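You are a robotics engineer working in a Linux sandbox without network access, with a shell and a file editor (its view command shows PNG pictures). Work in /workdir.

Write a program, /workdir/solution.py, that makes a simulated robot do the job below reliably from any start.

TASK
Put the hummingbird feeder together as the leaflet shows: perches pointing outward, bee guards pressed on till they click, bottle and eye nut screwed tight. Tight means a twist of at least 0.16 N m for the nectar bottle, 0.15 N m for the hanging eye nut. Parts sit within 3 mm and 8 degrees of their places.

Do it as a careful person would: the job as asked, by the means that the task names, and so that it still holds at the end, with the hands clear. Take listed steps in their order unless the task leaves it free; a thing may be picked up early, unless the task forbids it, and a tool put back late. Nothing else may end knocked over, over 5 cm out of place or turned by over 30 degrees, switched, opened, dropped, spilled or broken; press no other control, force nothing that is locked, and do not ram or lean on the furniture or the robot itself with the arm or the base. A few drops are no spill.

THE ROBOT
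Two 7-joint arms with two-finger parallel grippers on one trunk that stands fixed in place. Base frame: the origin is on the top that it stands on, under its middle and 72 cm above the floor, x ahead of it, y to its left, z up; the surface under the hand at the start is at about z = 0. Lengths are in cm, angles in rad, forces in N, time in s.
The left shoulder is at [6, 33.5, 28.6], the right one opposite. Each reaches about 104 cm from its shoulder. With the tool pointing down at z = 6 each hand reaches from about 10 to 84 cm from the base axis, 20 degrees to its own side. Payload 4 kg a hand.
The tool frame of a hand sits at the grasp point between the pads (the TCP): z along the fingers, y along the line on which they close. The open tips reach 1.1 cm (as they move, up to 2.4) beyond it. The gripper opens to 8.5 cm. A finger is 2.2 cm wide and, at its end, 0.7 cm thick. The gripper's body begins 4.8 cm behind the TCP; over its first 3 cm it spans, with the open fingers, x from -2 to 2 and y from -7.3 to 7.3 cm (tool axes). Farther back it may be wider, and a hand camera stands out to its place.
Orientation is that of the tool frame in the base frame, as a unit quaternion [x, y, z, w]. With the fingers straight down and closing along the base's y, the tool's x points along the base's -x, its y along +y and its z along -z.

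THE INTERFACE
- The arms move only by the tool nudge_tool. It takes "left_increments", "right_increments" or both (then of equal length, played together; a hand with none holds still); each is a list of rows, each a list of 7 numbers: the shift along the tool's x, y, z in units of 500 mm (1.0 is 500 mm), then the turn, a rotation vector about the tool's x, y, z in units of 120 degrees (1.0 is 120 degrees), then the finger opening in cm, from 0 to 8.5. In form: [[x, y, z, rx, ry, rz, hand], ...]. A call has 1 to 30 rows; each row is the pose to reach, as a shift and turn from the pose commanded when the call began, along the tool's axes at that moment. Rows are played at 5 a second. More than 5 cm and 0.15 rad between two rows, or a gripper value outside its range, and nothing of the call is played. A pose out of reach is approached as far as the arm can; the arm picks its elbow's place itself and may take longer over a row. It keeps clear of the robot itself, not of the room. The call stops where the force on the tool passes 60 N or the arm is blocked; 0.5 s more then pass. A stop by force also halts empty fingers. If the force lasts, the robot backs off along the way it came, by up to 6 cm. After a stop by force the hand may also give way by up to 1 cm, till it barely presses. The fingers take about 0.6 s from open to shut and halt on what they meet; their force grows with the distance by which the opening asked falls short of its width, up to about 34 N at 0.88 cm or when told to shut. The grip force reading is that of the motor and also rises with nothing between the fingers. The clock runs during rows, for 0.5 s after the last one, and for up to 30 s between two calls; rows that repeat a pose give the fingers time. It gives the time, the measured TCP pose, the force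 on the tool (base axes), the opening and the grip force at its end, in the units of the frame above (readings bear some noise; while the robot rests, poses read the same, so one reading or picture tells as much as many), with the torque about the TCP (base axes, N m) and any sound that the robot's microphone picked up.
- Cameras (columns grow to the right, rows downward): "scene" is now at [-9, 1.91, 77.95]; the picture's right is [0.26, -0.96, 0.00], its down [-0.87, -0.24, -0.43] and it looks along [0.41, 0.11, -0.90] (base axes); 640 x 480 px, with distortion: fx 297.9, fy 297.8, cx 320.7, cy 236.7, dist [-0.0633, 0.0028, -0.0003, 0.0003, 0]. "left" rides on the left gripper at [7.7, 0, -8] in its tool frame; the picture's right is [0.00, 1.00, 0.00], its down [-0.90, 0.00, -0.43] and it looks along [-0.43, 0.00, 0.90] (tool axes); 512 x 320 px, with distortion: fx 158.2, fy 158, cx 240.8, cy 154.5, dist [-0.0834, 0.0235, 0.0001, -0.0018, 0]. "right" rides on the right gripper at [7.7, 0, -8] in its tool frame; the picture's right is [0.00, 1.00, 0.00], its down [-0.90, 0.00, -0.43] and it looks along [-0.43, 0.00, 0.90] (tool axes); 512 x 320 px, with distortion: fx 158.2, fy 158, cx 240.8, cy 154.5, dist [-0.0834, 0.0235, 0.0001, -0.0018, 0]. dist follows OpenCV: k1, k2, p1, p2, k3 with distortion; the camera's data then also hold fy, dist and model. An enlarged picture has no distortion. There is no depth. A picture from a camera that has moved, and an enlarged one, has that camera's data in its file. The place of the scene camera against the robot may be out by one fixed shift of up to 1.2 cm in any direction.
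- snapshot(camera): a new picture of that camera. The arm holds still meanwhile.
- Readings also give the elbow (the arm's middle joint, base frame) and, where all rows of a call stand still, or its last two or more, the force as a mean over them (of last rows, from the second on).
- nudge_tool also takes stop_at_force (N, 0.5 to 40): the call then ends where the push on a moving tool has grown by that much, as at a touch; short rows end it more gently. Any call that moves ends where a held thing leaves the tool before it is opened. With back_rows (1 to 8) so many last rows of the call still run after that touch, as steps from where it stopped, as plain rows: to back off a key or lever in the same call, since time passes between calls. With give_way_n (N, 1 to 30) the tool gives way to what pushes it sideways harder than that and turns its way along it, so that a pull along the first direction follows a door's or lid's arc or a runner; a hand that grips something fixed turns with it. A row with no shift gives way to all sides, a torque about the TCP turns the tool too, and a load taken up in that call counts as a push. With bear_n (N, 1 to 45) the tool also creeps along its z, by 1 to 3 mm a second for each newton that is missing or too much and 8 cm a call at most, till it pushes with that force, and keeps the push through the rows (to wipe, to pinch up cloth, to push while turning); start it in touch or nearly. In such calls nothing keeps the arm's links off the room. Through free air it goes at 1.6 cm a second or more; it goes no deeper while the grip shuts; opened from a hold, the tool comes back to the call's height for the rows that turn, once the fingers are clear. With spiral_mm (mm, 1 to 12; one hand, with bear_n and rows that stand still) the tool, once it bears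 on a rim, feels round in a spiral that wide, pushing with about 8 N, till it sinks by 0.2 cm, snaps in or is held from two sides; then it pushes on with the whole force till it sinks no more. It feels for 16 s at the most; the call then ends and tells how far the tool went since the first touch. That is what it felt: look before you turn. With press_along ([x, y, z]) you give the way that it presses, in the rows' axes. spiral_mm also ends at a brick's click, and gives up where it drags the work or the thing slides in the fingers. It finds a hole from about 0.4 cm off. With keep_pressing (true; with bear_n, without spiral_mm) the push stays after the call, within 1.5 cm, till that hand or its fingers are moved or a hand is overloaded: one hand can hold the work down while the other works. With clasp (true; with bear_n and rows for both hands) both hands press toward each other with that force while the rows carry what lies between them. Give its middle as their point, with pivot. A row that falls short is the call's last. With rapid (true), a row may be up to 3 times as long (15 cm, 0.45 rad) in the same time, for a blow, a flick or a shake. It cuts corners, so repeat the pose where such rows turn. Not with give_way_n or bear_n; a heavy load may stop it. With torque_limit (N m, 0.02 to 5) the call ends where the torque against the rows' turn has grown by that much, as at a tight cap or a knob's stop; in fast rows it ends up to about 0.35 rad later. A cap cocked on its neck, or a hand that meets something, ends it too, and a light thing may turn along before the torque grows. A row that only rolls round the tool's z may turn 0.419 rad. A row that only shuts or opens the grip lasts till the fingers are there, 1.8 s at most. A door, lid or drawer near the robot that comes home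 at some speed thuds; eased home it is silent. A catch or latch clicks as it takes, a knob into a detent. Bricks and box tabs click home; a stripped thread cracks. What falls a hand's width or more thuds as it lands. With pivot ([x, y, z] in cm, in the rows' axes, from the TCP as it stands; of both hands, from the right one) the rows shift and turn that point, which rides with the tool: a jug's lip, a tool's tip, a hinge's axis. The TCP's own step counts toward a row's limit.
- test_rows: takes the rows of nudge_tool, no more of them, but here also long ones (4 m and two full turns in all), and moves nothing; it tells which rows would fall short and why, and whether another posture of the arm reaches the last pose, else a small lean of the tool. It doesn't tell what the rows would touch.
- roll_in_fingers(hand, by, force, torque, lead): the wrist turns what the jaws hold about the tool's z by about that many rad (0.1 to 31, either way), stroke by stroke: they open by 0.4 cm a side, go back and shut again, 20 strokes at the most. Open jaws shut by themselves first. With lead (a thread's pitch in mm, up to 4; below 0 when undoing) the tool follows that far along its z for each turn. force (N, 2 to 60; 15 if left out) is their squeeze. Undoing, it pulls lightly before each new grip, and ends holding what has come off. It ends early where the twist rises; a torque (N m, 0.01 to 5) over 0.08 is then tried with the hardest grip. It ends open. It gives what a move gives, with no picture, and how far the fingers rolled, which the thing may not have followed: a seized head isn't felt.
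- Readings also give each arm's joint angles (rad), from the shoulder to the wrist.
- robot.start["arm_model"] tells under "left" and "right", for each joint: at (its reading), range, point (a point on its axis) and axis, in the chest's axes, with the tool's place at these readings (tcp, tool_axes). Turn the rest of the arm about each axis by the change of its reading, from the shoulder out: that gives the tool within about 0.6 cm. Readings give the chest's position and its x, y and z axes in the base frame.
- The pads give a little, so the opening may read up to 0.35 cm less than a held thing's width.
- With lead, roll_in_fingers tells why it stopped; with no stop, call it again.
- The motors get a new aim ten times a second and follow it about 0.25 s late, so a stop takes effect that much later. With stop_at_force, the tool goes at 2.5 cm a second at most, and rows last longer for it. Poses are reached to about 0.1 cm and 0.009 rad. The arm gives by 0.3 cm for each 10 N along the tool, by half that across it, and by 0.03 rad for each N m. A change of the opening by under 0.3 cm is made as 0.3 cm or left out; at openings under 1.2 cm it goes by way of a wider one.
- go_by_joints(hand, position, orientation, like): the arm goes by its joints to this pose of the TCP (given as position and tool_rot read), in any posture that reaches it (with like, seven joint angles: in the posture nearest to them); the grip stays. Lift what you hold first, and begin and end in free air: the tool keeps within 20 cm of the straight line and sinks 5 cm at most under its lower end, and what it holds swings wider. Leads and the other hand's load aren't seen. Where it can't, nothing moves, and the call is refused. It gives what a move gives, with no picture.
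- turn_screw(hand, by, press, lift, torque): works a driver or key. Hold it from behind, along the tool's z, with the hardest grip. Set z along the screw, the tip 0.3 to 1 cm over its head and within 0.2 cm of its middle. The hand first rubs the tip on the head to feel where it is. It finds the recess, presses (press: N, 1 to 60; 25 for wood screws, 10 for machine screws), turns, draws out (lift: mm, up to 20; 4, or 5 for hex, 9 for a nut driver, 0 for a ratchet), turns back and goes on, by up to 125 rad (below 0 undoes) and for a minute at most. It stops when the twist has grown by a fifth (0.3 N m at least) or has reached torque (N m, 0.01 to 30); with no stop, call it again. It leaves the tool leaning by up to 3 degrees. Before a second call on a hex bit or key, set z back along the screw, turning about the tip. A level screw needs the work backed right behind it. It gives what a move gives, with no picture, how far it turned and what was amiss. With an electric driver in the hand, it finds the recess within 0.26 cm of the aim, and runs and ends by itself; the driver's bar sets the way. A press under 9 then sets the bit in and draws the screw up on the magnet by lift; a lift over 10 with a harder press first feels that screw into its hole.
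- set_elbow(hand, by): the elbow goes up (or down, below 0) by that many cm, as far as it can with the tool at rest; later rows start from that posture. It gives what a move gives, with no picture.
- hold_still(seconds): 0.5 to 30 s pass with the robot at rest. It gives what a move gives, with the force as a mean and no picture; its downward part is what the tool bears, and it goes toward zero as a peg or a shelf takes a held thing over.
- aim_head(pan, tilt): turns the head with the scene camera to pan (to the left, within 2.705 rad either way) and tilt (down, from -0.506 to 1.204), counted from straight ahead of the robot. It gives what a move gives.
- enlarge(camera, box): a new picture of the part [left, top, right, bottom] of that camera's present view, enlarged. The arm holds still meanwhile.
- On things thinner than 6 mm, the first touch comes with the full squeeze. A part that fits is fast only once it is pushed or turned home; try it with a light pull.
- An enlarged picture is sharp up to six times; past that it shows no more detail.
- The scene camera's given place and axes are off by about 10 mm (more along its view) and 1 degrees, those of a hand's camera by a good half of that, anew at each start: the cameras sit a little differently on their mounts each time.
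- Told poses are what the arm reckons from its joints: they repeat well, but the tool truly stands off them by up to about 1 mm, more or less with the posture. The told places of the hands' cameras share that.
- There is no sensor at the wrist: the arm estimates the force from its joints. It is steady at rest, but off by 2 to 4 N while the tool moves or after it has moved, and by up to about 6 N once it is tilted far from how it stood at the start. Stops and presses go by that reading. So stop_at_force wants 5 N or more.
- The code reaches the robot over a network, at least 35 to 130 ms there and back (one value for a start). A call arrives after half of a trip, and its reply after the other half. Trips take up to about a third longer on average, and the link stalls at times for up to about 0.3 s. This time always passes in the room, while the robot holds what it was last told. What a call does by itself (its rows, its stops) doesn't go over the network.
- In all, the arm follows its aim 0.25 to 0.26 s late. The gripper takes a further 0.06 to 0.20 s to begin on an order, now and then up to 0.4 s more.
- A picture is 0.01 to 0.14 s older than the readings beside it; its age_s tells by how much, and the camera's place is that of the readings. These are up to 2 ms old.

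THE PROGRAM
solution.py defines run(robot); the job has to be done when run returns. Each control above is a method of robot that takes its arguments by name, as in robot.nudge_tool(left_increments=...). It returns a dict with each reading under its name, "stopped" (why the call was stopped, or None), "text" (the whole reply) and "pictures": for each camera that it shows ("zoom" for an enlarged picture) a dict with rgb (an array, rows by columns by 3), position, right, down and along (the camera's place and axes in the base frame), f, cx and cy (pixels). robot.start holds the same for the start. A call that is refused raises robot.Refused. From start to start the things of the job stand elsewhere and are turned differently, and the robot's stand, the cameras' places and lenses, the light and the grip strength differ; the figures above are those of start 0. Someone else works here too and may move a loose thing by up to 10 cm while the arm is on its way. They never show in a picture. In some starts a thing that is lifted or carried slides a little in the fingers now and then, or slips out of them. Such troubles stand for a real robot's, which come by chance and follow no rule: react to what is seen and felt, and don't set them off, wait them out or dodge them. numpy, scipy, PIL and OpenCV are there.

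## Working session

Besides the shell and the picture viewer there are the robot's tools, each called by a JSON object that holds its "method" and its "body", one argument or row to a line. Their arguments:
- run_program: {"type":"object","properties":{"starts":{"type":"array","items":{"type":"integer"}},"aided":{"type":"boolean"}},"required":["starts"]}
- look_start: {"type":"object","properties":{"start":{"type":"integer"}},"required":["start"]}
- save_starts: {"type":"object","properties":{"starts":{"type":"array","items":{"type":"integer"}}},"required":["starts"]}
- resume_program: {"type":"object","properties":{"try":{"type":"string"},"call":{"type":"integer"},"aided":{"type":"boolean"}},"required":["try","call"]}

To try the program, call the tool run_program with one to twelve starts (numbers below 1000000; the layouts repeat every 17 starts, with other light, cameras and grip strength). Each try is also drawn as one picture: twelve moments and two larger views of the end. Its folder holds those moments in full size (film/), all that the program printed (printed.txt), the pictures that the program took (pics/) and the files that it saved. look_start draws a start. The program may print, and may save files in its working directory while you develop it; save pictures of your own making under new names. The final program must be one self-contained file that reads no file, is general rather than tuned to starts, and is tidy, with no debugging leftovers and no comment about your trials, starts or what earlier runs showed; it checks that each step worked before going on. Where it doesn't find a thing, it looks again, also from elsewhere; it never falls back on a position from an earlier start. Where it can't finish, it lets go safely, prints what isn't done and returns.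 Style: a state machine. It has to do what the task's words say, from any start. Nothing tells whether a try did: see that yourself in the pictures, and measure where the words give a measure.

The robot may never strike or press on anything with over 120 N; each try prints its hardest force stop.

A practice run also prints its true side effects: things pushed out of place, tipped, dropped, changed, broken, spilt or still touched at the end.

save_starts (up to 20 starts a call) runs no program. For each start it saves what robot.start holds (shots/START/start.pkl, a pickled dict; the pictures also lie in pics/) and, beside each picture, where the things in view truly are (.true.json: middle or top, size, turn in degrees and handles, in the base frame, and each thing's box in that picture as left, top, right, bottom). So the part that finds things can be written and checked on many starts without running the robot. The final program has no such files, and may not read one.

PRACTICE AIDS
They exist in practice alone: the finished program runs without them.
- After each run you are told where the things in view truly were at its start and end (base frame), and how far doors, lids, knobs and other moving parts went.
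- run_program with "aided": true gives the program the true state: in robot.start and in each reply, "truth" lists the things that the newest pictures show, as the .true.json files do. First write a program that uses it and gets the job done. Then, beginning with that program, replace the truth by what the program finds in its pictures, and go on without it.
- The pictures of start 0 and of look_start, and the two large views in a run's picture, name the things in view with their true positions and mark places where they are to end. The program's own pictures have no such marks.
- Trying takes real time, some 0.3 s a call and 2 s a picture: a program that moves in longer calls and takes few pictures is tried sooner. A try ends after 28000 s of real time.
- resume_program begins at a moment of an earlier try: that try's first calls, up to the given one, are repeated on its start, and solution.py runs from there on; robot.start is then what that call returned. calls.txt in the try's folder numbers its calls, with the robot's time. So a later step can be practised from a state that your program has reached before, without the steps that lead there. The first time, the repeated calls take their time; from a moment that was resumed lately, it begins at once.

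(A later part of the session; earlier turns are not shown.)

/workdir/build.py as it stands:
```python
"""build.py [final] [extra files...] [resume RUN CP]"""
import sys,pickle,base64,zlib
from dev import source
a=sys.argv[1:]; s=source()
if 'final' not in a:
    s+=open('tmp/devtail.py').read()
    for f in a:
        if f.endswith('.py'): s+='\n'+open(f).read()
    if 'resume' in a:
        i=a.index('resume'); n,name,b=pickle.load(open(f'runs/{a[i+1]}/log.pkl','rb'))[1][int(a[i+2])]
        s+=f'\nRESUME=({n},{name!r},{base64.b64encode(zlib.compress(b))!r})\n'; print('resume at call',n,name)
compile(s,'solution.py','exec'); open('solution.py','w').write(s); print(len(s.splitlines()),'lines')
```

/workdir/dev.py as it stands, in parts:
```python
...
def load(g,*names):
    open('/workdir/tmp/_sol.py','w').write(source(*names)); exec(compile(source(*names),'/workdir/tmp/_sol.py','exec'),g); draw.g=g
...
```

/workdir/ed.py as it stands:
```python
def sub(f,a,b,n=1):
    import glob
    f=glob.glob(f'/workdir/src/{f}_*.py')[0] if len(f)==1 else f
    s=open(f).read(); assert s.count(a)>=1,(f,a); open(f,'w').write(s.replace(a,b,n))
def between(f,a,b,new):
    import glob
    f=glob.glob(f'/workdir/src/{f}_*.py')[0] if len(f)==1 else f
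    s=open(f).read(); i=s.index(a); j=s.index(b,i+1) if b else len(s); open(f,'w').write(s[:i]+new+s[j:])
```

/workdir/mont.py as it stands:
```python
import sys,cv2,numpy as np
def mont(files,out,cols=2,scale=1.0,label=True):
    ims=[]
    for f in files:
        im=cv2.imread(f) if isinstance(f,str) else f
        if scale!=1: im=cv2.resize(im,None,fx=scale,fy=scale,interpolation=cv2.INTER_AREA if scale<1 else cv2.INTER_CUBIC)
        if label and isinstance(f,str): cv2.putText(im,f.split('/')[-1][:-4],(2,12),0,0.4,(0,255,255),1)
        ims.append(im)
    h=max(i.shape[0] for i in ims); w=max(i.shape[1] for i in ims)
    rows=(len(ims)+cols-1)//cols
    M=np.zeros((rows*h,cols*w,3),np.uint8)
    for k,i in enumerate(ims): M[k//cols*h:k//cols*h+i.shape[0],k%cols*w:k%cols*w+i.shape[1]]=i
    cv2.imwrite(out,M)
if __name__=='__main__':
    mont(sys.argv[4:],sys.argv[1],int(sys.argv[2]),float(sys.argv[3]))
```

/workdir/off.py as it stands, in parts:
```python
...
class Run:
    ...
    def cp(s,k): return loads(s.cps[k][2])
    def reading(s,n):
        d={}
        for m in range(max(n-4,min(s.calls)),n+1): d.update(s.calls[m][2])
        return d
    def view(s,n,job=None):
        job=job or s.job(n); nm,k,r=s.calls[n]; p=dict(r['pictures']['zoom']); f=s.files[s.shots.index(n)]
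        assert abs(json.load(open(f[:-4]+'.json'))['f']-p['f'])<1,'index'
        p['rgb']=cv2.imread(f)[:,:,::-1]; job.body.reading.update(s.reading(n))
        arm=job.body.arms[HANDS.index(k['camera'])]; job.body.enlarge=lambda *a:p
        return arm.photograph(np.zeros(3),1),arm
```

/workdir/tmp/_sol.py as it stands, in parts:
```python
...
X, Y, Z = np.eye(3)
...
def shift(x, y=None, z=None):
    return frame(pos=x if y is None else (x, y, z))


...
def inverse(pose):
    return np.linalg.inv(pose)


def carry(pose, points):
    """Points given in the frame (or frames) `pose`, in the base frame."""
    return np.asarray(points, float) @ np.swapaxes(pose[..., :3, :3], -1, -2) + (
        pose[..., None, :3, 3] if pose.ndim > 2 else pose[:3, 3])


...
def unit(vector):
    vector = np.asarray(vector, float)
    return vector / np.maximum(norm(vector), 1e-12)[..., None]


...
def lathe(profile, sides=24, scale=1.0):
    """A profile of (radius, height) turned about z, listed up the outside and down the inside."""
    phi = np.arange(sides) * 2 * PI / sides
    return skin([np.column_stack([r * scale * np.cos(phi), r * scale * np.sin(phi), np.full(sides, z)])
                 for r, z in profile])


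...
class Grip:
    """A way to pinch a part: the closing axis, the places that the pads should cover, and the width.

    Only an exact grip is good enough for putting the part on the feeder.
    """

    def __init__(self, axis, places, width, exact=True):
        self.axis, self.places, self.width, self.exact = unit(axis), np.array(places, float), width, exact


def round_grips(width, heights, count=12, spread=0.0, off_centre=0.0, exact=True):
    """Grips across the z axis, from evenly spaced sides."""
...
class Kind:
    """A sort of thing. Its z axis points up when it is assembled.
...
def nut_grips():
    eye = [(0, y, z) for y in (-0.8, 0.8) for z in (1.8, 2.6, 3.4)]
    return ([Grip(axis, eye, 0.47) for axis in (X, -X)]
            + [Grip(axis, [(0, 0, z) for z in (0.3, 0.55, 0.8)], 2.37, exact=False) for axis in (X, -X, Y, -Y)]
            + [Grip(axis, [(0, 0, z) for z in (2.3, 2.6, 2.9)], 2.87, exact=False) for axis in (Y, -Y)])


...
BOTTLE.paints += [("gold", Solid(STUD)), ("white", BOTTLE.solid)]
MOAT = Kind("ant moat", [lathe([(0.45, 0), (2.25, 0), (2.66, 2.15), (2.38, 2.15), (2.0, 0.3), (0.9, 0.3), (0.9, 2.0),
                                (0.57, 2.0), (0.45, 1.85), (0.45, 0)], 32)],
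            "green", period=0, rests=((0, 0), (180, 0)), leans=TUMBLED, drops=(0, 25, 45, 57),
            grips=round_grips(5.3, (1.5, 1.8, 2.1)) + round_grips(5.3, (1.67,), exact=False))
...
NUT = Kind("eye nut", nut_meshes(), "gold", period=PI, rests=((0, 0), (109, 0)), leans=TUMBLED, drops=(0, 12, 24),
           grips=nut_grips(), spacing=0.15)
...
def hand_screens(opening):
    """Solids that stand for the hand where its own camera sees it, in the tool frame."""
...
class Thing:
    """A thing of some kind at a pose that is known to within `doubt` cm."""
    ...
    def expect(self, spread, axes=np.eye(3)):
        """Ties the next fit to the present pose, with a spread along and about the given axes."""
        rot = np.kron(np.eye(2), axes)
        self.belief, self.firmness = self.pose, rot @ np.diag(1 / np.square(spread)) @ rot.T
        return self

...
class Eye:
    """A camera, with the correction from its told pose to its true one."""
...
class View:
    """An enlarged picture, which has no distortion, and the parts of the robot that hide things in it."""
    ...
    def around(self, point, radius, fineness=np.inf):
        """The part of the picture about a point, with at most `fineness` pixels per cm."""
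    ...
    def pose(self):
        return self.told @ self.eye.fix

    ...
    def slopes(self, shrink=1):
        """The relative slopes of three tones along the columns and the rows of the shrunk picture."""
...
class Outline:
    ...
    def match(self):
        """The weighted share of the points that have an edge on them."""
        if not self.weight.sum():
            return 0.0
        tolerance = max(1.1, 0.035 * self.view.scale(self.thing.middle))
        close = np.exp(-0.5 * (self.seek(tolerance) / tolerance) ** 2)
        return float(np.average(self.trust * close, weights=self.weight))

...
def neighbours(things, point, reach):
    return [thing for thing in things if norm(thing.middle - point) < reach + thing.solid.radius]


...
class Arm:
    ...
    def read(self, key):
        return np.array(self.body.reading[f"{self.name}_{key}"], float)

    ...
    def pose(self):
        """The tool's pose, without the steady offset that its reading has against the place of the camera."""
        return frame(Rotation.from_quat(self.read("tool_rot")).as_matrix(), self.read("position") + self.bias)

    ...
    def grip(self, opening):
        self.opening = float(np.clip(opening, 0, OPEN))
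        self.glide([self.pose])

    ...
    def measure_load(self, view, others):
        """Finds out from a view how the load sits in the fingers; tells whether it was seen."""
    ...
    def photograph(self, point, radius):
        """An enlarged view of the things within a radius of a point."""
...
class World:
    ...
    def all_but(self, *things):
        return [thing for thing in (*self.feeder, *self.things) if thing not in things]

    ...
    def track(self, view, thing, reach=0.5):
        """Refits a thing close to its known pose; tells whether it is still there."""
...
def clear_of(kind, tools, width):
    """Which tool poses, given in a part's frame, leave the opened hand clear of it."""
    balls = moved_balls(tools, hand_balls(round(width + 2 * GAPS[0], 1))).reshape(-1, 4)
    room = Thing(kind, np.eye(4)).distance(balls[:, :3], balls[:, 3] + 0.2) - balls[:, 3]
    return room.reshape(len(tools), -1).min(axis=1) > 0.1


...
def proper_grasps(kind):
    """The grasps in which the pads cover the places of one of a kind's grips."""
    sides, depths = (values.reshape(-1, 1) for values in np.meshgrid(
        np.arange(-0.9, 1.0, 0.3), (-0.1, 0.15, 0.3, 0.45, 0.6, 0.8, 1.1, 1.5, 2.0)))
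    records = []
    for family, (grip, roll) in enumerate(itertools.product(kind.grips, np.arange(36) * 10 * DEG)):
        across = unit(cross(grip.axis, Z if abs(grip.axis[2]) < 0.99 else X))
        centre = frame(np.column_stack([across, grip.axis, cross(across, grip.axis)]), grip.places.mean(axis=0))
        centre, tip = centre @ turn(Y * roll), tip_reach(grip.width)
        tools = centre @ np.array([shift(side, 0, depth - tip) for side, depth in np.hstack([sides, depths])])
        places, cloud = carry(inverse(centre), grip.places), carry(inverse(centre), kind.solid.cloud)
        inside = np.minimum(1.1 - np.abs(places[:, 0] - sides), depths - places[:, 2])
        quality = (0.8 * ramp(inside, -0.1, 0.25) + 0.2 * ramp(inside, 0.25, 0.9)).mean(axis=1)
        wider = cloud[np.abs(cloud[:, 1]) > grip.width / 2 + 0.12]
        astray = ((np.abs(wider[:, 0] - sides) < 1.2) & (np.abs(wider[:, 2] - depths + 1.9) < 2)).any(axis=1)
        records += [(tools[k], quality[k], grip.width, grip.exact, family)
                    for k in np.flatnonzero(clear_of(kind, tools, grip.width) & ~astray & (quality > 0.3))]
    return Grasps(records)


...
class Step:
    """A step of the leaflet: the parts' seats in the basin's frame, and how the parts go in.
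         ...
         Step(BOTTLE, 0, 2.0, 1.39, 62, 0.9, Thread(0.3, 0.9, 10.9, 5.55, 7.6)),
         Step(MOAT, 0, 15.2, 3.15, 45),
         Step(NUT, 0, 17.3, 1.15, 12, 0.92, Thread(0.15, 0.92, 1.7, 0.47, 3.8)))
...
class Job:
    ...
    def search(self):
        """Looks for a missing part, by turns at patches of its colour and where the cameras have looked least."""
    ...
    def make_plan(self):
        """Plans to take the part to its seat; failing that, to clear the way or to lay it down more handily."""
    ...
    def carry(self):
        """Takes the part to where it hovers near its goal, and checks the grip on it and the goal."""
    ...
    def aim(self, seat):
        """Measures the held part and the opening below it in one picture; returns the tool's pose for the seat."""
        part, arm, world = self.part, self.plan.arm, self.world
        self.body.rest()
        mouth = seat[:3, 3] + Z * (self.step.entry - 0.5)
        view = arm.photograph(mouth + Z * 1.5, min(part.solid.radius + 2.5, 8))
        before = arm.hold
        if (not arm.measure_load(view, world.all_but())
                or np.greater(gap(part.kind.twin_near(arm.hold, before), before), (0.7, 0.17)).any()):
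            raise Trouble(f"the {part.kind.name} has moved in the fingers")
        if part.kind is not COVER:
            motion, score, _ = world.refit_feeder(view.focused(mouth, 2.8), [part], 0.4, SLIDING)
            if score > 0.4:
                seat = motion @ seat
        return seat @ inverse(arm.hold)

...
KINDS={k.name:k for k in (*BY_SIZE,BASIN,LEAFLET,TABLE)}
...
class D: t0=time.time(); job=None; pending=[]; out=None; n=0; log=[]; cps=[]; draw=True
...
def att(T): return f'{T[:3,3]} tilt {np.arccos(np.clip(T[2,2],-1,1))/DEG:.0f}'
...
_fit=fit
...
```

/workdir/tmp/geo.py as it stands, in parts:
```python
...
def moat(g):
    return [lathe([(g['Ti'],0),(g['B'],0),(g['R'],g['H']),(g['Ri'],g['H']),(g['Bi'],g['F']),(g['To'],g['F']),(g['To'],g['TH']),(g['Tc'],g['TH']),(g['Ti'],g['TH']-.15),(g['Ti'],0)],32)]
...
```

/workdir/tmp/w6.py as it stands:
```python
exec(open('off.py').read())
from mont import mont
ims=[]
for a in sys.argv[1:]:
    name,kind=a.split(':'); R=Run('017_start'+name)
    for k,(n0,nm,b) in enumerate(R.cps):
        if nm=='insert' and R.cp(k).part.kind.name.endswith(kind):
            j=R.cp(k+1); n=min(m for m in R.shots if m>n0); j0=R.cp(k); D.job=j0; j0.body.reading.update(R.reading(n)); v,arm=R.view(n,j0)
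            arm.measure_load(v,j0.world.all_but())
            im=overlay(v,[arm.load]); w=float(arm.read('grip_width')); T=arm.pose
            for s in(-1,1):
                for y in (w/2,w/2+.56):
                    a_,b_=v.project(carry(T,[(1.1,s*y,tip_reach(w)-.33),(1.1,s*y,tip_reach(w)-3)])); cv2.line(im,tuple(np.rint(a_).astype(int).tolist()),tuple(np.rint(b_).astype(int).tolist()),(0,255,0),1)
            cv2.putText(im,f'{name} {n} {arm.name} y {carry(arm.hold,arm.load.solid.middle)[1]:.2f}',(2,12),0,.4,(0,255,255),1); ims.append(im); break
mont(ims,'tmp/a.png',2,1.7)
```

```bash
cd /workdir && cat > tmp/e32.py <<'EOF'
exec(open('ed.py').read())
sub('c','''    Only an exact grip is good enough for putting the part on the feeder.
    """

    def __init__(self, axis, places, width, exact=True):
        self.axis, self.places, self.width, self.exact = unit(axis), np.array(places, float), width, exact
''','''    Only an exact grip is good enough for putting the part on the feeder.
    The finger tips have to reach past the middle of the places by more than `depth`.
    """

    def __init__(self, axis, places, width, exact=True, depth=-1.0):
        self.axis, self.places = unit(axis), np.array(places, float)
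        self.width, self.exact, self.depth = width, exact, depth
''')
sub('c','2.87, exact=False) for axis in (Y, -Y)])','2.87, exact=False, depth=0.2) for axis in (Y, -Y)])')
sub('i','''        records += [(tools[k], quality[k], grip.width, grip.exact, family)
                    for k in np.flatnonzero(clear_of(kind, tools, grip.width) & ~astray & (quality > 0.3))]
''','''        sound = clear_of(kind, tools, grip.width) & ~astray & (quality > 0.3) & (depths[:, 0] > grip.depth)
        records += [(tools[k], quality[k], grip.width, grip.exact, family) for k in np.flatnonzero(sound)]
''')
EOF
python tmp/e32.py; export OMP_NUM_THREADS=1; cat > tmp/w7.py <<'EOF'
exec(open('off.py').read())
# replan the nut's set-aside from all the checkpoints where it was lying
for d in sorted(glob.glob('runs/01[5-7]_*')):
    R=Run(d[5:]); c=0
    for k,(n,name,b) in enumerate(R.cps[:-3]):
        if name=='make_plan' and c<2:
            j=R.cp(k)
            if j.part.kind is NUT and j.part.pose[2,2]<0.5:
                c+=1; D.job=j; D.out=open('/dev/null','w'); t=time.time()
                r=j.make_plan(); p=j.plan
                print(d[5:],k,r.__name__,r.__name__=='pick' and (p.width,p.rough,att(p.end),round(p.end[2,3],1)),round(time.time()-t,1))
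EOF
timeout 550 python tmp/w7.py 2>&1 | cut -c1-160 | tail -40
```

```text
015_start51 178 pick (np.float64(2.37), False, '[50.   -2.58  0.95] tilt 12', np.float64(0.9)) 2.6
015_start51 183 pick (np.float64(2.37), False, '[50.    0.42  0.95] tilt 12', np.float64(0.9)) 1.0
015_start53 202 pick (np.float64(2.87), False, '[26.  0.  0.] tilt 0', np.float64(0.0)) 2.5
015_start53 214 pick (np.float64(2.37), False, '[35.3  -2.7   0.95] tilt 12', np.float64(0.9)) 2.2
015_start54 191 pick (np.float64(2.87), False, '[38. 18.  0.] tilt 0', np.float64(0.0)) 1.0
015_start56 227 pick (np.float64(2.87), False, '[37.7  -5.7   0.25] tilt 12', np.float64(0.2)) 2.4
015_start56 233 pick (np.float64(2.87), False, '[37.7  -5.7   0.25] tilt 12', np.float64(0.2)) 2.6
015_start61 207 pick (np.float64(2.37), False, '[37.83  7.1   1.48] tilt 109', np.float64(1.5)) 4.2
015_start61 213 pick (np.float64(2.87), False, '[38.  9.  0.] tilt 0', np.float64(0.0)) 1.1
015_start62 199 pick (np.float64(2.87), False, '[59.  6.  0.] tilt 0', np.float64(0.0)) 1.7
016_start63 230 pick (np.float64(2.87), False, '[ 32. -12.   0.] tilt 0', np.float64(0.0)) 1.2
016_start64 235 pick (np.float64(2.37), False, '[ 61.   -31.62   1.48] tilt 109', np.float64(1.5)) 0.9
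016_start64 241 pick (np.float64(2.37), False, '[27.33  3.93  1.48] tilt 109', np.float64(1.5)) 1.6
016_start69 213 pick (np.float64(2.87), False, '[43.42 -0.58  0.48] tilt 24', np.float64(0.5)) 2.9
016_start69 227 pick (np.float64(2.37), False, '[46.42 -1.82  1.48] tilt 109', np.float64(1.5)) 1.6
016_start71 237 pick (np.float64(2.87), False, '[35. 15.  0.] tilt 0', np.float64(0.0)) 0.9
016_start74 199 pick (np.float64(2.37), False, '[26.  -3.   0.7] tilt 0', np.float64(0.7)) 1.6
016_start74 204 pick (np.float64(2.37), False, '[50.  -3.   0.7] tilt 0', np.float64(0.7)) 1.0
016_start75 221 pick (np.float64(2.37), False, '[34.7  -2.7   0.95] tilt 12', np.float64(0.9)) 1.6
016_start77 241 pick (np.float64(2.87), False, '[35. -9.  0.] tilt 0', np.float64(0.0)) 0.8
017_start68 192 pick (np.float64(2.87), False, '[47.  3.  0.] tilt 0', np.float64(0.0)) 0.9
017_start68 199 pick (np.float64(2.87), False, '[47.  3.  0.] tilt 0', np.float64(0.0)) 1.0
017_start70 189 pick (np.float64(2.87), False, '[29.82 -0.    0.48] tilt 24', np.float64(0.5)) 4.5
017_start73 250 pick (np.float64(2.37), False, '[40.7  -8.7   0.95] tilt 12', np.float64(0.9)) 1.6
017_start73 265 pick (np.float64(2.37), False, '[38.    2.18  1.18] tilt 24', np.float64(1.2)) 3.3
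017_start78 229 pick (np.float64(2.37), False, '[37.83  7.1   1.48] tilt 109', np.float64(1.5)) 3.7
017_start78 235 pick (np.float64(2.87), False, '[41. 18.  0.] tilt 0', np.float64(0.0)) 1.8
017_start79 218 pick (np.float64(2.87), False, '[44. 15.  0.] tilt 0', np.float64(0.0)) 1.1
017_start80 207 pick (np.float64(2.87), False, '[ 32. -15.   0.] tilt 0', np.float64(0.0)) 1.2
017_start81 181 pick (np.float64(2.37), False, '[ 64.01 -25.63   1.48] tilt 109', np.float64(1.5)) 0.8
017_start81 187 pick (np.float64(2.37), False, '[ 38.3  -27.3    0.95] tilt 12', np.float64(0.9)) 1.0
017_start83 233 pick (np.float64(2.37), False, '[49.58 -9.    0.95] tilt 12', np.float64(0.9)) 1.4
017_start83 265 pick (np.float64(2.87), False, '[38. -6.  0.] tilt 0', np.float64(0.0)) 1.1
017_start84 196 pick (np.float64(2.37), False, '[36.33  1.63  1.48] tilt 109', np.float64(1.5)) 0.9
017_start84 202 pick (np.float64(2.37), False, '[32.3  14.7   0.95] tilt 12', np.float64(0.9)) 1.0
017_start86 223 pick (np.float64(2.37), False, '[43.42 -0.58  0.48] tilt 24', np.float64(0.5)) 2.9
017_start88 238 pick (np.float64(2.87), False, '[35. 18.  0.] tilt 0', np.float64(0.0)) 1.3
017_start88 244 pick (np.float64(2.87), False, '[ 35. -18.   0.] tilt 0', np.float64(0.0)) 1.0
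```

```bash
cd /workdir && export OMP_NUM_THREADS=1; python tmp/w6.py 78:moat 70:moat 81:moat 84:moat 2>&1 | tail -5; grep -rn "moat" runs/017_start78/truth* 2>/dev/null | head -3; grep -l moat shots/*/pics/*.true.json | head -1 | xargs python -c "
import json,sys
d=json.load(open(sys.argv[1]))
for t in (d if isinstance(d,list) else d.get('things',d)):
    if 'moat' in str(t): print(t)
"
```

```text
   0 measure_load True [-0.   -0.02  0.01  0.13  0.09 -0.24] s 0.51 w 5.2 y -0.22
   0 measure_load True [ 0.12 -0.02  0.06  0.38  2.6   0.21] s 0.54 w 5.33 y 0.23
   0 measure_load True [-0.02 -0.    0.04  0.   -0.02 -0.18] s 0.52 w 5.21 y -0.14
   0 measure_load True [-0.02 -0.    0.02  0.06 -0.08  0.08] s 0.58 w 5.36 y 0.09
{'name': 'ant moat', 'centre': [43.2, 9.5, 1.1], 'size': [5.2, 5.2, 2.2], 'yaw': 62.0, 'tilt': 0, 'foot_top_z': [0.0, 2.2], 'box': [181, 114, 206, 139]}
```

View /workdir/tmp/a.png

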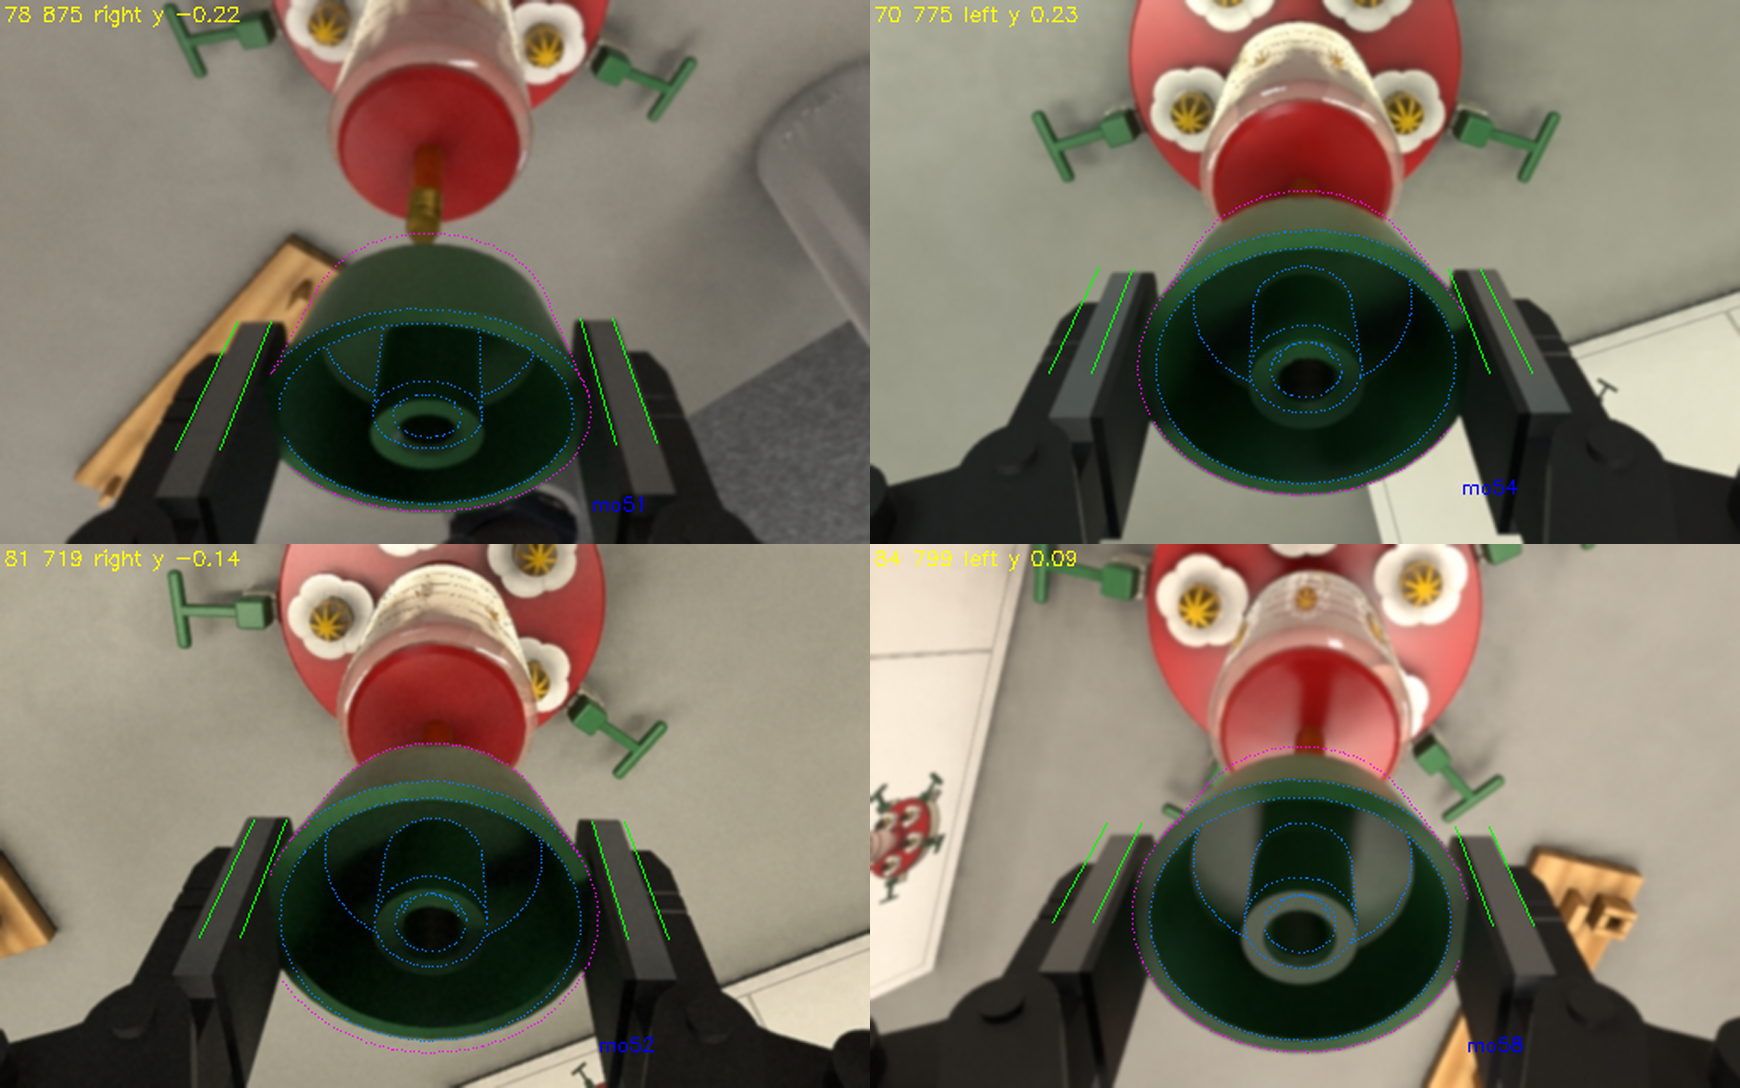

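```bash
cd /workdir && export OMP_NUM_THREADS=1; cat > tmp/w8.py <<'EOF'
exec(open('off.py').read())
D.out=open('/dev/null','w')
data=[]
for d in sorted(glob.glob('runs/01[67]_*')):
    R=Run(d[5:]); got=set()
    for k,(n0,nm,b) in enumerate(R.cps[:-1]):
        if nm in('insert','pick') and nm not in got:
            j=R.cp(k)
            if j.part.kind is not MOAT: continue
            got.add(nm); n=min(m for m in R.shots if m>n0); D.job=j; j.body.reading.update(R.reading(n)); v,arm=R.view(n,j)
            if nm=='insert':
                arm.measure_load(v,j.world.all_but()); t=arm.load; others=j.world.all_but()
            else:
                t=j.part; j.world.track(v,t); others=j.world.all_but(t)
            if t.score<0.4: continue
            v=v.around(t.middle,t.solid.radius+1.5,60/t.solid.radius+20); v.slopes()
            data.append((d[5:],nm,v,t.pose,[(o.kind.name,o.pose) for o in neighbours(others,t.middle,5)],arm.pose,arm.width,t.score))
for x in data:
    x[2].screens=[]; 
pickle.dump([(a,b,dict(v.__dict__,eye=v.eye.fix),*r) for a,b,v,*r in data],open('tmp/moat.pkl','wb'))
print(len(data),[(x[1][0],round(x[-1],2)) for x in data])
EOF
timeout 550 python tmp/w8.py 2>&1 | tail -5 | cut -c1-1500
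```

```text
38 [('p', 0.54), ('i', 0.53), ('p', 0.59), ('i', 0.54), ('p', 0.64), ('i', 0.59), ('p', 0.61), ('i', 0.57), ('p', 0.65), ('i', 0.55), ('p', 0.66), ('i', 0.59), ('p', 0.45), ('i', 0.49), ('p', 0.59), ('i', 0.58), ('p', 0.56), ('i', 0.54), ('p', 0.62), ('i', 0.54), ('p', 0.57), ('i', 0.54), ('p', 0.61), ('i', 0.51), ('p', 0.65), ('i', 0.58), ('p', 0.63), ('i', 0.54), ('p', 0.63), ('i', 0.52), ('p', 0.63), ('i', 0.56), ('p', 0.63), ('i', 0.58), ('p', 0.61), ('i', 0.54), ('p', np.float64(0.64)), ('i', 0.57)]
```

```bash
cd /workdir && export OMP_NUM_THREADS=1; cat > tmp/w9.py <<'EOF'
exec(open('off.py').read())
D.out=open('/dev/null','w')
raw=pickle.load(open('tmp/moat.pkl','rb')); data=[]
for a,b,vd,pose,others,tool,w,s in raw:
    v=View.__new__(View); v.__dict__.update(vd); e=Eye(); e.fix=vd['eye']; v.eye=e; v.screens=[(so,tool) for so in hand_screens(w)]
    data.append((b,v,pose,[Thing(KINDS[n],p) for n,p in others],tool))
names='rb Ro H Ri ri zf hub zh hole ch'.split()
def kind(p):
    rb,Ro,H,Ri,ri,zf,hub,zh,hole,ch=p
    return Kind('m',[lathe([(hole,0),(rb,0),(Ro,H),(Ri,H),(ri,zf),(hub,zf),(hub,zh),(hole,zh),(hole,0)],32)],'green',period=0,spacing=0.6)
def score(p,verbose=False,keep=False):
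    K=kind(p); S=[]; Y=[]
    for i,(b,v,pose,others,tool) in enumerate(data):
        t=Thing(K,pose)
        if b=='pick': t.pose=shift(*pose[:2,3],0); t.expect((.3,.3,.06,.01,.01,1)) if pose[2,2]>.99 and abs(pose[2,3])<.3 else t.__init__(K,pose)
        else: t.expect((.2,.2,.2,.05,.1,.05),tool[:3,:3])
        _fit([t],[v],(4,2),others); S.append(t.score); Y.append(carry(inverse(tool),t.middle)[1])
        if keep: data[i]=(b,v,t.pose,others,tool)
    if verbose: print(np.round(S[::2],2),np.round(S[1::2],2),np.round(Y[1::2],2))
    return np.mean(S)
if __name__=='__main__':
    p=np.array(eval(sys.argv[1]),float); best=score(p,True,True); best=score(p); print(best,flush=True); t0=time.time()
    for st in eval(sys.argv[2]):
        for k in range(9):
            for sg in(1,-1):
                moved=False
                while time.time()-t0<520:
                    q=p.copy(); q[k]+=sg*st; s=score(q)
                    if s<=best+0.0005: break
                    p,best,moved=q,s,True
                if moved: break
        print(st,dict(zip(names,p.round(3).tolist())),round(best,3),flush=True); score(p,False,True); best=score(p)
    score(p,True)
EOF
timeout 575 python tmp/w9.py "[2.15,2.66,2.2,2.38,2.0,.3,.9,2.25,.47,0]" "[.06,.03,.03]" 2>&1 | tail -20 | cut -c1-400
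```

```text
[0.7  0.71 0.72 0.69 0.72 0.74 0.7  0.72 0.73 0.73 0.62 0.65 0.73 0.72 0.72 0.73 0.68 0.7  0.7 ] [0.6  0.61 0.65 0.63 0.61 0.65 0.46 0.66 0.61 0.65 0.61 0.59 0.65 0.62 0.58 0.63 0.67 0.63 0.66] [ 0.06  0.08  0.11 -0.12 -0.09  0.14  0.07 -0.1   0.01  0.24  0.24  0.03 -0.09  0.14 -0.1  -0.01  0.06 -0.19 -0.19]
0.6636246011766517
0.06 {'rb': 2.09, 'Ro': 2.66, 'H': 2.08, 'Ri': 2.38, 'ri': 2.06, 'zf': 0.42, 'hub': 0.9, 'zh': 2.25, 'hole': 0.59, 'ch': 0.0} 0.77
0.03 {'rb': 2.15, 'Ro': 2.69, 'H': 2.05, 'Ri': 2.38, 'ri': 2.0, 'zf': 0.45, 'hub': 0.9, 'zh': 2.25, 'hole': 0.56, 'ch': 0.0} 0.895
0.03 {'rb': 2.15, 'Ro': 2.69, 'H': 2.05, 'Ri': 2.38, 'ri': 2.0, 'zf': 0.45, 'hub': 0.9, 'zh': 2.25, 'hole': 0.56, 'ch': 0.0} 0.895
[0.93 0.92 0.94 0.9  0.92 0.95 0.88 0.92 0.94 0.93 0.94 0.9  0.92 0.93 0.92 0.94 0.92 0.89 0.91] [0.9  0.84 0.87 0.87 0.85 0.89 0.81 0.87 0.9  0.84 0.89 0.85 0.88 0.89 0.87 0.87 0.89 0.85 0.88] [ 0.06  0.08  0.11 -0.12 -0.09  0.14  0.05 -0.1   0.01  0.24  0.24  0.03 -0.09  0.14 -0.1   0.    0.07 -0.19 -0.19]
```

```bash
cd /workdir && export OMP_NUM_THREADS=1; timeout 400 python tmp/w9.py "[2.16,2.67,2.0,2.37,2.0,.4,.9,2.2,.56,0]" "[.02,.01]" 2>&1 | tail -20 | cut -c1-400; python - <<'EOF'
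import re,glob,collections,numpy as np
rows=collections.defaultdict(list)
for d in sorted(glob.glob('/workdir/runs/017_*')):
    kind=None
    for b in re.split(r'\n(?=\[\d+\] #)',open(d+'/log.txt').read()):
        m=re.search(r'make_plan ([a-z ]+) \[',b)
        if m: kind=m[1]
        if re.match(r'\[\d+\].* insert',b):
            y=re.search(r'measure_load True .* s (\S+) w (\S+) y (\S+)',b); l=re.search(r'local \[.*\] (\S+) ',b)
            if y: rows[kind].append((float(y[1]),float(l[1]) if l else np.nan,'spiral' in b))
for k,r in rows.items(): print(k,len(r),np.mean(r,0).round(2),np.min(r,0))
EOF
```

```text
[0.92 0.91 0.93 0.9  0.91 0.94 0.88 0.91 0.94 0.93 0.93 0.89 0.92 0.92 0.92 0.93 0.9  0.88 0.9 ] [0.88 0.83 0.87 0.86 0.84 0.89 0.81 0.87 0.89 0.84 0.88 0.49 0.89 0.88 0.86 0.86 0.89 0.84 0.88] [ 0.06  0.08  0.11 -0.12 -0.09  0.14  0.05 -0.1   0.01  0.23  0.25  0.03 -0.09  0.14 -0.1   0.    0.07 -0.19 -0.19]
0.8884206370046187
0.02 {'rb': 2.18, 'Ro': 2.67, 'H': 2.0, 'Ri': 2.37, 'ri': 2.0, 'zf': 0.4, 'hub': 0.9, 'zh': 2.22, 'hole': 0.56, 'ch': 0.0} 0.891
0.01 {'rb': 2.18, 'Ro': 2.68, 'H': 2.0, 'Ri': 2.37, 'ri': 1.99, 'zf': 0.41, 'hub': 0.9, 'zh': 2.22, 'hole': 0.56, 'ch': 0.0} 0.899
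[0.94 0.92 0.94 0.92 0.93 0.95 0.89 0.93 0.95 0.94 0.95 0.9  0.93 0.94 0.93 0.95 0.91 0.9  0.91] [0.89 0.84 0.87 0.87 0.85 0.9  0.81 0.88 0.9  0.84 0.89 0.85 0.88 0.89 0.86 0.87 0.89 0.85 0.88] [ 0.06  0.08  0.11 -0.12 -0.09  0.14  0.05 -0.1   0.01  0.24  0.24  0.03 -0.09  0.14 -0.1   0.    0.07 -0.19 -0.19]
cover 12 [0.79  nan 0.25] [0.76  nan 0.  ]
flower 60 [0.73 0.8  0.25] [0.62 0.   0.  ]
bee guard 56 [0.78 0.76 0.25] [0.66 0.39 0.  ]
perch 55 [0.79 0.68 0.11] [0.55 0.33 0.  ]
bottle 12 [0.62  nan 0.17] [0.43  nan 0.  ]
ant moat 12 [0.55 0.18 0.42] [0.51 0.   0.  ]
eye nut 11 [0.85 0.65 0.  ] [0.79 0.58 0.  ]
```

```bash
cd /workdir && export OMP_NUM_THREADS=1; cat > tmp/e33.py <<'EOF'
exec(open('ed.py').read())
between('c','MOAT = Kind("ant moat"','            "green", period=0, rests','''MOAT = Kind("ant moat", [lathe([(0.56, 0), (2.18, 0), (2.68, 2.0), (2.37, 2.0), (2.0, 0.4), (0.9, 0.4), (0.9, 2.22),
                                (0.56, 2.22), (0.56, 0)], 32)],
''')
sub('j','Step(MOAT, 0, 15.2, 3.15, 45)','Step(MOAT, 0, 15.2, 3.15, 45, aside=2.5)')
sub('j','''        view = arm.photograph(mouth + Z * 1.5, min(part.solid.radius + 2.5, 8))
''','''        aside = (arm.pose @ arm.hold - seat)[:3, 3] * (1, 1, 0)
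        view = arm.photograph(mouth + Z * 1.5 + aside / 2, min(part.solid.radius + 2.5, 8))
''')
EOF
python tmp/e33.py; grep -h -A8 "insert" runs/017_start78/log.txt | grep -B3 -A6 "local" | tail -60 | cut -c1-170; cat tmp/t5.py | head -30
```

```text
--
[187] #717 t=1382 cpu=283 w=2749 insert 
   720 measure_load True [ 0.   -0.    0.    0.01  0.18  0.01] s 0.71 w 1.31 y -0.22
    local [ 0.03 -0.02 -0.01] 0.79 0.69
   722 nudge_tool stopped in row 15 (right hand): the force on the tool changed by as much as was asked; the commanded pose now  
    release at [ 0.03 -0.08 -0.06]
[188] #724 t=1395 cpu=284 w=2781 verify 
   726 track_feeder True [-0.12 -0.13  0.   -0.07 -0.17  0.68] s [0.67 0.62]
   727 seated True [-0.01  0.03  0.11 -5.49  1.64 -0.03] s 0.82 seen 0.94
[189] #727 t=1396 cpu=286 w=2792 tick 
--
[195] #747 t=1443 cpu=298 w=2881 insert 
   750 measure_load True [ 0.01  0.01 -0.   -0.32  0.16 -0.17] s 0.83 w 1.31 y -0.22
    local [ 0.05 -0.03  0.08] 0.51 0.50
   752 nudge_tool stopped in row 14 (right hand): the force on the tool changed by as much as was asked; the commanded pose now  
    release at [ 0.08 -0.07  0.1 ]
[196] #754 t=1456 cpu=299 w=2908 verify 
   756 track_feeder True [-0.   -0.09  0.03 -0.14 -0.   -0.13] s [0.63 0.61]
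   757 seated True [-0.05  0.02  0.04  2.31 -1.81 -0.16] s 0.88 seen 1.00
[197] #757 t=1458 cpu=301 w=2918 tick 
--
[203] #776 t=1505 cpu=315 w=2994 insert 
   779 measure_load True [ 0.04 -0.04 -0.04  0.93  0.41 -0.81] s 0.60 w 5.56 y -0.12
    local [ 0.01 -0.01  0.03] 0.52 0.83
   781 nudge_tool stopped in row 9 (right hand): the force on the tool changed by as much as was asked; the commanded pose now l 
    gauge -0.15
   784 nudge_tool stopped in row 10 (right hand): the force on the tool changed by as much as was asked; the commanded pose now  
    release at [ 0.14 -0.03  0.8 ]
[204] #786 t=1522 cpu=316 w=3028 verify 
   788 track_feeder True [-0.11 -0.31  0.07 -0.02  0.02  1.21] s [0.58 0.56]
--
[212] #872 t=1714 cpu=344 w=3562 insert 
   875 measure_load True [-0.   -0.02  0.01  0.13  0.09 -0.24] s 0.51 w 5.2 y -0.22
    local [-0.02  0.02 -0.  ] 0.56 0.00
   877 nudge_tool stopped in row 6 (right hand): the force on the tool changed by as much as was asked; the commanded pose now l 
   878 nudge_tool  {'the right tool went since the first touch': [-0.31, 0.01, -0.03]}
    spiral [-0.02 -0.04  3.1 ] -> [-0.29  0.    3.07]
   881 track_feeder False [0. 0. 0. 0. 0. 0.] s [0.23 0.24]
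   884 measure_load True [-0.01 -0.    0.01  0.07 -0.01  0.08] s 0.53 w 5.2 y -0.22
    local [-0.08 -0.64  0.  ] 0.13 0.00
--
[224] #930 t=1845 cpu=367 w=3975 insert 
   933 measure_load True [-0.02 -0.    0.02  0.12 -0.13 -0.19] s 0.53 w 5.2 y 0.20
    local [ 0.04  0.01 -0.01] 0.00 0.00
    release at [ 0.01 -0.04 -0.11]
[225] #937 t=1862 cpu=369 w=4018 verify 
   939 track_feeder True [ 0.04  0.    0.01  0.07  0.05 -0.02] s [0.65 0.63]
   940 seated True [-0.   -0.01 -0.   -0.25 -0.16 -0.  ] s 0.67 seen 0.90
[226] #940 t=1863 cpu=371 w=4026 tick 
[227] #940 t=1863 cpu=371 w=4026 choose 
--
[244] #1010 t=2016 cpu=390 w=4284 insert 
   1014 measure_load True [ 0.04 -0.   -0.02 -0.04  0.55  0.46] s 0.79 w 0.49 y 0.21
    local [ 0.07 -0.01 -0.01] 0.58 0.00
   1016 nudge_tool stopped in row 9 (left hand): the force on the tool changed by as much as was asked; the commanded pose now li 
    thread True 4.49 [0.2  0.2  0.73] [22.15, 22.15, 22.1, 22.05, 22.05]
    release at [0.2  0.2  0.73]
[245] #1022 t=2040 cpu=392 w=4400 verify 
   1024 track_feeder True [ 0.27  0.14  0.01 -0.05 -0.43  0.7 ] s [0.54 0.43]
   1025 seated True [ 0.02 -0.01  0.02 -0.72 -0.82 -0.68] s 0.83 seen 1.00
# dry run of the new states against a kinematic fake robot
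exec(open('off.py').read())
class Fake:
    class Refused(Exception): pass
    def __init__(s,job): s.job=job; s.turn=0; s.tight=None
    def nudge_tool(s,**k):
        name='left' if 'left_increments' in k else 'right'; arm=s.job.body.arms[HANDS.index(name)]
        rows=np.array(k[name+'_increments']); P=arm.pose; q=arm.q
        assert len(rows)<=30
        poses=[P@frame(turn(r[3:6]*2*PI/3)[:3,:3],r[:3]*50) for r in rows]
        for a,b in zip([P]+poses,poses):
            d,t=gap(a,b); assert d<5 and (t<.15 or (d<1e-3 and t<.419 and angle(a[:3,2],b[:3,2])<1e-3)),(d,t)
        q=arm.chain.follow(q,poses)[0][-1]; T=poses[-1]; w=rows[-1,6] or s.w
        tz=0
        if 'bear_n' in k:
            d=sum(heading(inverse(a)@b) for a,b in zip([P]+poses,poses)); s.turn+=d; T=shift(-Z*s.lead*d*(s.turn<s.tight))@T; tz=.5*(s.turn>s.tight and d>0.01)
        return {name+'_joint angles':q,name+'_position':T[:3,3],name+'_tool_rot':Rotation.from_matrix(T[:3,:3]).as_quat(),name+'_grip_width':w,name+'_ft_torque':[0,0,tz],'stopped':None}
    def go_by_joints(s,hand,position,orientation,like): return {hand+'_joint angles':like,hand+'_position':position,hand+'_tool_rot':orientation,'stopped':None}
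    def hold_still(s,seconds): return {'stopped':None}
Job.sight_feeder=lambda s,a:True
Job.is_seated=lambda s,a,p:True
Job.aim=lambda s,seat:seat@inverse(s.plan.arm.hold)
R=Run('014_start4')
for k,w,lead,tight in ((23,5.55,.0477,18.5),(45,.47,.024,38.5)):
    k=[i for i,c in enumerate(R.cps) if c[1]=='insert'][1 if w>1 else 3]
    job=D.job=R.cp(k); f=job.body.robot=Fake(job); f.w,f.lead,f.tight=w,lead,tight; D.state='insert'; job.todo=[(st,se) for st,se in SEATS if st.kind is job.part.kind]; job.inspected=True; job.doubted=set()
    D.log=[(0,0,0,{'left_position':[0,0,0],'right_position':[0,0,0]})]*5
    st=job.insert
    while st.__name__!='finish':
        print(st.__name__); st=st()
```

```bash
cd /workdir && python build.py final && awk 'length>124{print FILENAME":"FNR": "length}' src/*.py; python - <<'EOF'
import ast,re,collections
s=open('/workdir/solution.py').read(); t=ast.parse(s)
names=collections.Counter(re.findall(r'[A-Za-z_]\w*',s))
for n in ast.walk(t):
    if isinstance(n,(ast.FunctionDef,ast.ClassDef)) and names[n.name]<2: print('unused',n.name)
    if isinstance(n,ast.Name) and isinstance(n.ctx,ast.Store) and names[n.id]<2: print('unused var',n.id)
    if isinstance(n,ast.Attribute) and isinstance(n.ctx,ast.Store) and names[n.attr]<2: print('unused attr',n.attr)
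    if isinstance(n,(ast.Import,ast.ImportFrom)):
        for a in n.names:
            if names[a.asname or a.name]<2: print('unused import',a.name)
for f in ast.walk(t):
    if isinstance(f,ast.FunctionDef):
        loads={n.id for n in ast.walk(f) if isinstance(n,ast.Name) and isinstance(n.ctx,ast.Load)}
        for n in ast.walk(f):
            if isinstance(n,ast.Name) and isinstance(n.ctx,ast.Store) and n.id not in loads and n.id!='_': print(f.name,'local',n.id)
        for a in f.args.args:
            if a.arg not in loads and a.arg!='self': print(f.name,'arg',a.arg)
EOF
head -40 solution.py
```

```text
2940 lines
src/c_parts.py:165: 126
src/d_kin.py:123: 130
src/e_vision.py:182: 127
src/f_finding.py:90: 129
src/f_finding.py:93: 128
src/f_finding.py:125: 125
src/f_finding.py:328: 125
src/g_robot.py:201: 126
src/h_world.py:195: 125
src/i_plan.py:152: 129
src/i_plan.py:197: 131
src/i_plan.py:251: 129
src/i_plan.py:275: 132
src/i_plan.py:283: 125
src/i_plan.py:342: 126
src/i_plan.py:395: 161
src/i_plan.py:406: 127
src/i_plan.py:430: 130
src/i_plan.py:433: 126
src/j_job.py:166: 133
src/j_job.py:265: 125
vote local row
vote local row
"""Assembles the hummingbird feeder in the leaflet's order.

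Lengths are in cm, angles in rad; poses are 4 x 4 matrices in the base frame.
"""
import collections
import contextlib
import copy
import functools
import itertools

import cv2
import numpy as np
from scipy.optimize import least_squares
from scipy.sparse.csgraph import dijkstra
from scipy.spatial import cKDTree
from scipy.spatial.distance import cdist
from scipy.spatial.transform import Rotation

PI = np.pi
DEG = PI / 180
X, Y, Z = np.eye(3)
HANDS = ("left", "right")


class Trouble(Exception):
    """A step did not work out; the state machine decides what comes next."""


# ---------------------------------------------------------------- frames

def frame(rot=None, pos=None):
    pose = np.eye(4)
    if rot is not None:
        pose[:3, :3] = rot
    if pos is not None:
        pose[:3, 3] = pos
    return pose


def shift(x, y=None, z=None):
```

```bash
cd /workdir && awk 'length>120{print FILENAME":"FNR": "$0}' src/*.py | cut -c5-
```

```text
c_parts.py:47:         self.drops = [[turn(turn(Z * a)[:3, 1] * tip * DEG) @ self.rests[0] for a in np.arange(16 if tip else 1) * PI / 8]
c_parts.py:165: COVER.paints.append(("white", Solid(disc(1.9, 0, 1.4), *repeated(5, placed(shift(TUBE_CIRCLE, 0, 0), disc(0.4, 0, 2.1, 8))))))
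d_kin.py:123:     one = [ball for back in (0.36, 0.9, 1.45) for ball in beads((-0.77, y + 0.36, z - back), (0.77, y + 0.36, z - back), 0.41, 4)]
d_kin.py:144:     links = [([(y + 0.75, z - 0.9), (y + 0.3, z - 0.9), (y + 0.3, z - 4.6), (y + 1.45, z - 4.6), (y + 1.4, z - 2.0)], 1.15),
e_vision.py:182:                 pale = cv2.dilate(stain, pad) * ramp(yellow - red, 0.08, 0.2) * ramp(red, -0.12, -0.02) * ramp(light, 4.7, 4.9)
e_vision.py:370:                 displace([thing, *riders] if thing is things[0] else [thing], shift(move) @ turn_about(twist, thing.middle))
f_finding.py:90:     tables = [Thing(TABLE, pose, 3.0) for pose in vote(view, polygon(corners, 7), spots, np.arange(0, PI, 2 * DEG), 12, count=6)]
f_finding.py:93:         border = tones_at(np.vstack([carry(table.pose, polygon(corners - inset * np.sign(corners), 2)[0]) for inset in (3, 6)]))
f_finding.py:125:         best_spin(near, basin, [*others, *(Thing(kind, pose @ seat) for kind, seat in riders if not seat[:2, 3].any())], 0.8)
f_finding.py:149:         basin.pose = align_eye(eye, views, [sight_basin(view, basin) for view in views] if attempt else poses, BASIN.solid)
f_finding.py:312:         checked += [cross_check(own, other, thing, others) for thing in sorted(things, key=lambda thing: -thing.score)[:3]]
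f_finding.py:328:         flat.pose = shift(eye + (thing.middle - eye) * (flat.middle - eye)[2] / (thing.middle - eye)[2] - flat.middle) @ pose
f_finding.py:364:     return any(np.mean(other.distance(thing.cloud[::7], 0.3) < 0.2) > 0.45 for other in neighbours(others, thing.middle, 0))
g_robot.py:158:             return self.glide(self.chain.forward(np.linspace(self.q, q, int(np.abs(q - self.q).max() / 0.03) + 2))[0][1:])
g_robot.py:201:         tiles = [self.enlarge("scene", (left, top, left + 224, top + 168)) for top in (0, 156, 312) for left in (0, 208, 416)]
h_world.py:132:         self.hints = [(kind, spot) for kind, spot in self.hints if kind not in kinds or not self.in_sight(view, spot)[0]]
h_world.py:164:         outlines = [Outline(view, thing, [other for other in (*others, *trial) if other is not thing]) for thing in trial]
h_world.py:195:             marks = [(kind.colour, carry(pose @ seat, kind.solid.cloud[::15])) for kind, seat in riders if seat[:2, 3].any()]
i_plan.py:152:             rooms = [self.room(arm, home + np.outer(np.arange(-2, 4), np.eye(7)[6]), OPEN, limit=MARGIN).min() for home in homes]
i_plan.py:188:             q = np.vstack([np.linspace(a, b, int(np.abs(b - a).max() / 0.025) + 2) for a, b in zip(corners, corners[1:])])
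i_plan.py:197:         costs = 0.3 + (np.abs(nodes[:, None] - nodes) * JOINT_WEIGHTS).max(axis=-1) + (nodes[:, None, 5] * nodes[:, 5] < 0) + extra
i_plan.py:251:         choices = list(itertools.product((24, 31, 40, 52), np.arange(12) * PI / 6, np.array([-62, -48, -35, -12, 10, 30]) * DEG))
i_plan.py:275:             free = (self.room(arm, path, opening, skip=skip) > -0.05) & (arm.chain.slack(path) > 0.03) & (np.abs(path[:, 6]) < 2.75)
i_plan.py:283:             raised, able = arm.chain.follow(q, [shift(Z * rise * share) @ np.array(tools)[index] for share in (0.3, 0.6, 1)])
i_plan.py:309:         raised, fit_to = chain.follow(q, [pose for a, b in zip([tool, *way_up], way_up) for pose in between(a, b, 1.25)])
i_plan.py:311:             if (able[k] and fit_to[k] and self.room(arm, np.vstack([q[k], backed[:, k]]), opening, skip=skip).min() > -0.05
i_plan.py:331:         """A plan for an arm to take a part to a goal with one proper grasp, or one of some rough ones, if there is any."""
i_plan.py:342:         score += np.where(able & (lean < goal.lean), -0.1 * lean - 0.6 * lean ** 3 - goal.costs[:, None], -np.inf).max(axis=0)
i_plan.py:395:                 strokes.append((cost + share + 0.4 * abs(lean) + 0.3 * abs(wrap(spin - PI / 2, PI)), shift(part.middle + rise * Z - back * way) @ attitude, way))
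i_plan.py:406:         spots = spots[on_table(self.world.table, spots, 10) & (norm(spots - self.world.basin.middle) > 19 + part.solid.radius)]
i_plan.py:409:                       + [thing.distance(spots, 20.0) - 6 * (thing.kind is LEAFLET) for thing in self.world.all_but(part)]
i_plan.py:411:         strain = [np.maximum(np.abs(norm(spots[:, :2] - one.chain.shoulder[:2]) - 50) - 10, 0) for one in (arm, arm.other)]
i_plan.py:427:         for lies, heights in (*((lies, (0, 0.7)) for lies in kind.drops), *over, ([kind.at_rest(part.pose)[0]], (0, 0.7))):
i_plan.py:429:             poses = [shift(spot) @ turn(Z * yaw) @ lie for spot in spots for yaw in np.arange(8) * PI / 4 for lie in lies]
i_plan.py:430:             yield Goal([shift(Z * height) @ pose for height in heights for pose in poses], costs=np.repeat([0, 0.35], len(poses)))
i_plan.py:433:         """A plan that lays a part in a clear spot: the handiest way up that can be had, or as it is if it is hard to grip."""
j_job.py:166:                 self.world.observe(arm.photograph(thing.middle, max(thing.solid.radius + 3, 11)), (COVER, BOTTLE, RACK, STAND, MOAT))
j_job.py:265:             return None if self.errand else next(filter(None, (pilot.transfer(arm, part, goal, skip) for arm in arms)), None)
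j_job.py:267:         if part.failures >= (2 if self.world.is_aboard(part) else 5) and self.can_sweep(part) and self.tried("stuck") % 2:
j_job.py:620:         """Turns the gripped part clockwise by up to `span`, bearing down so that the feeder stays; returns the angle."""
```

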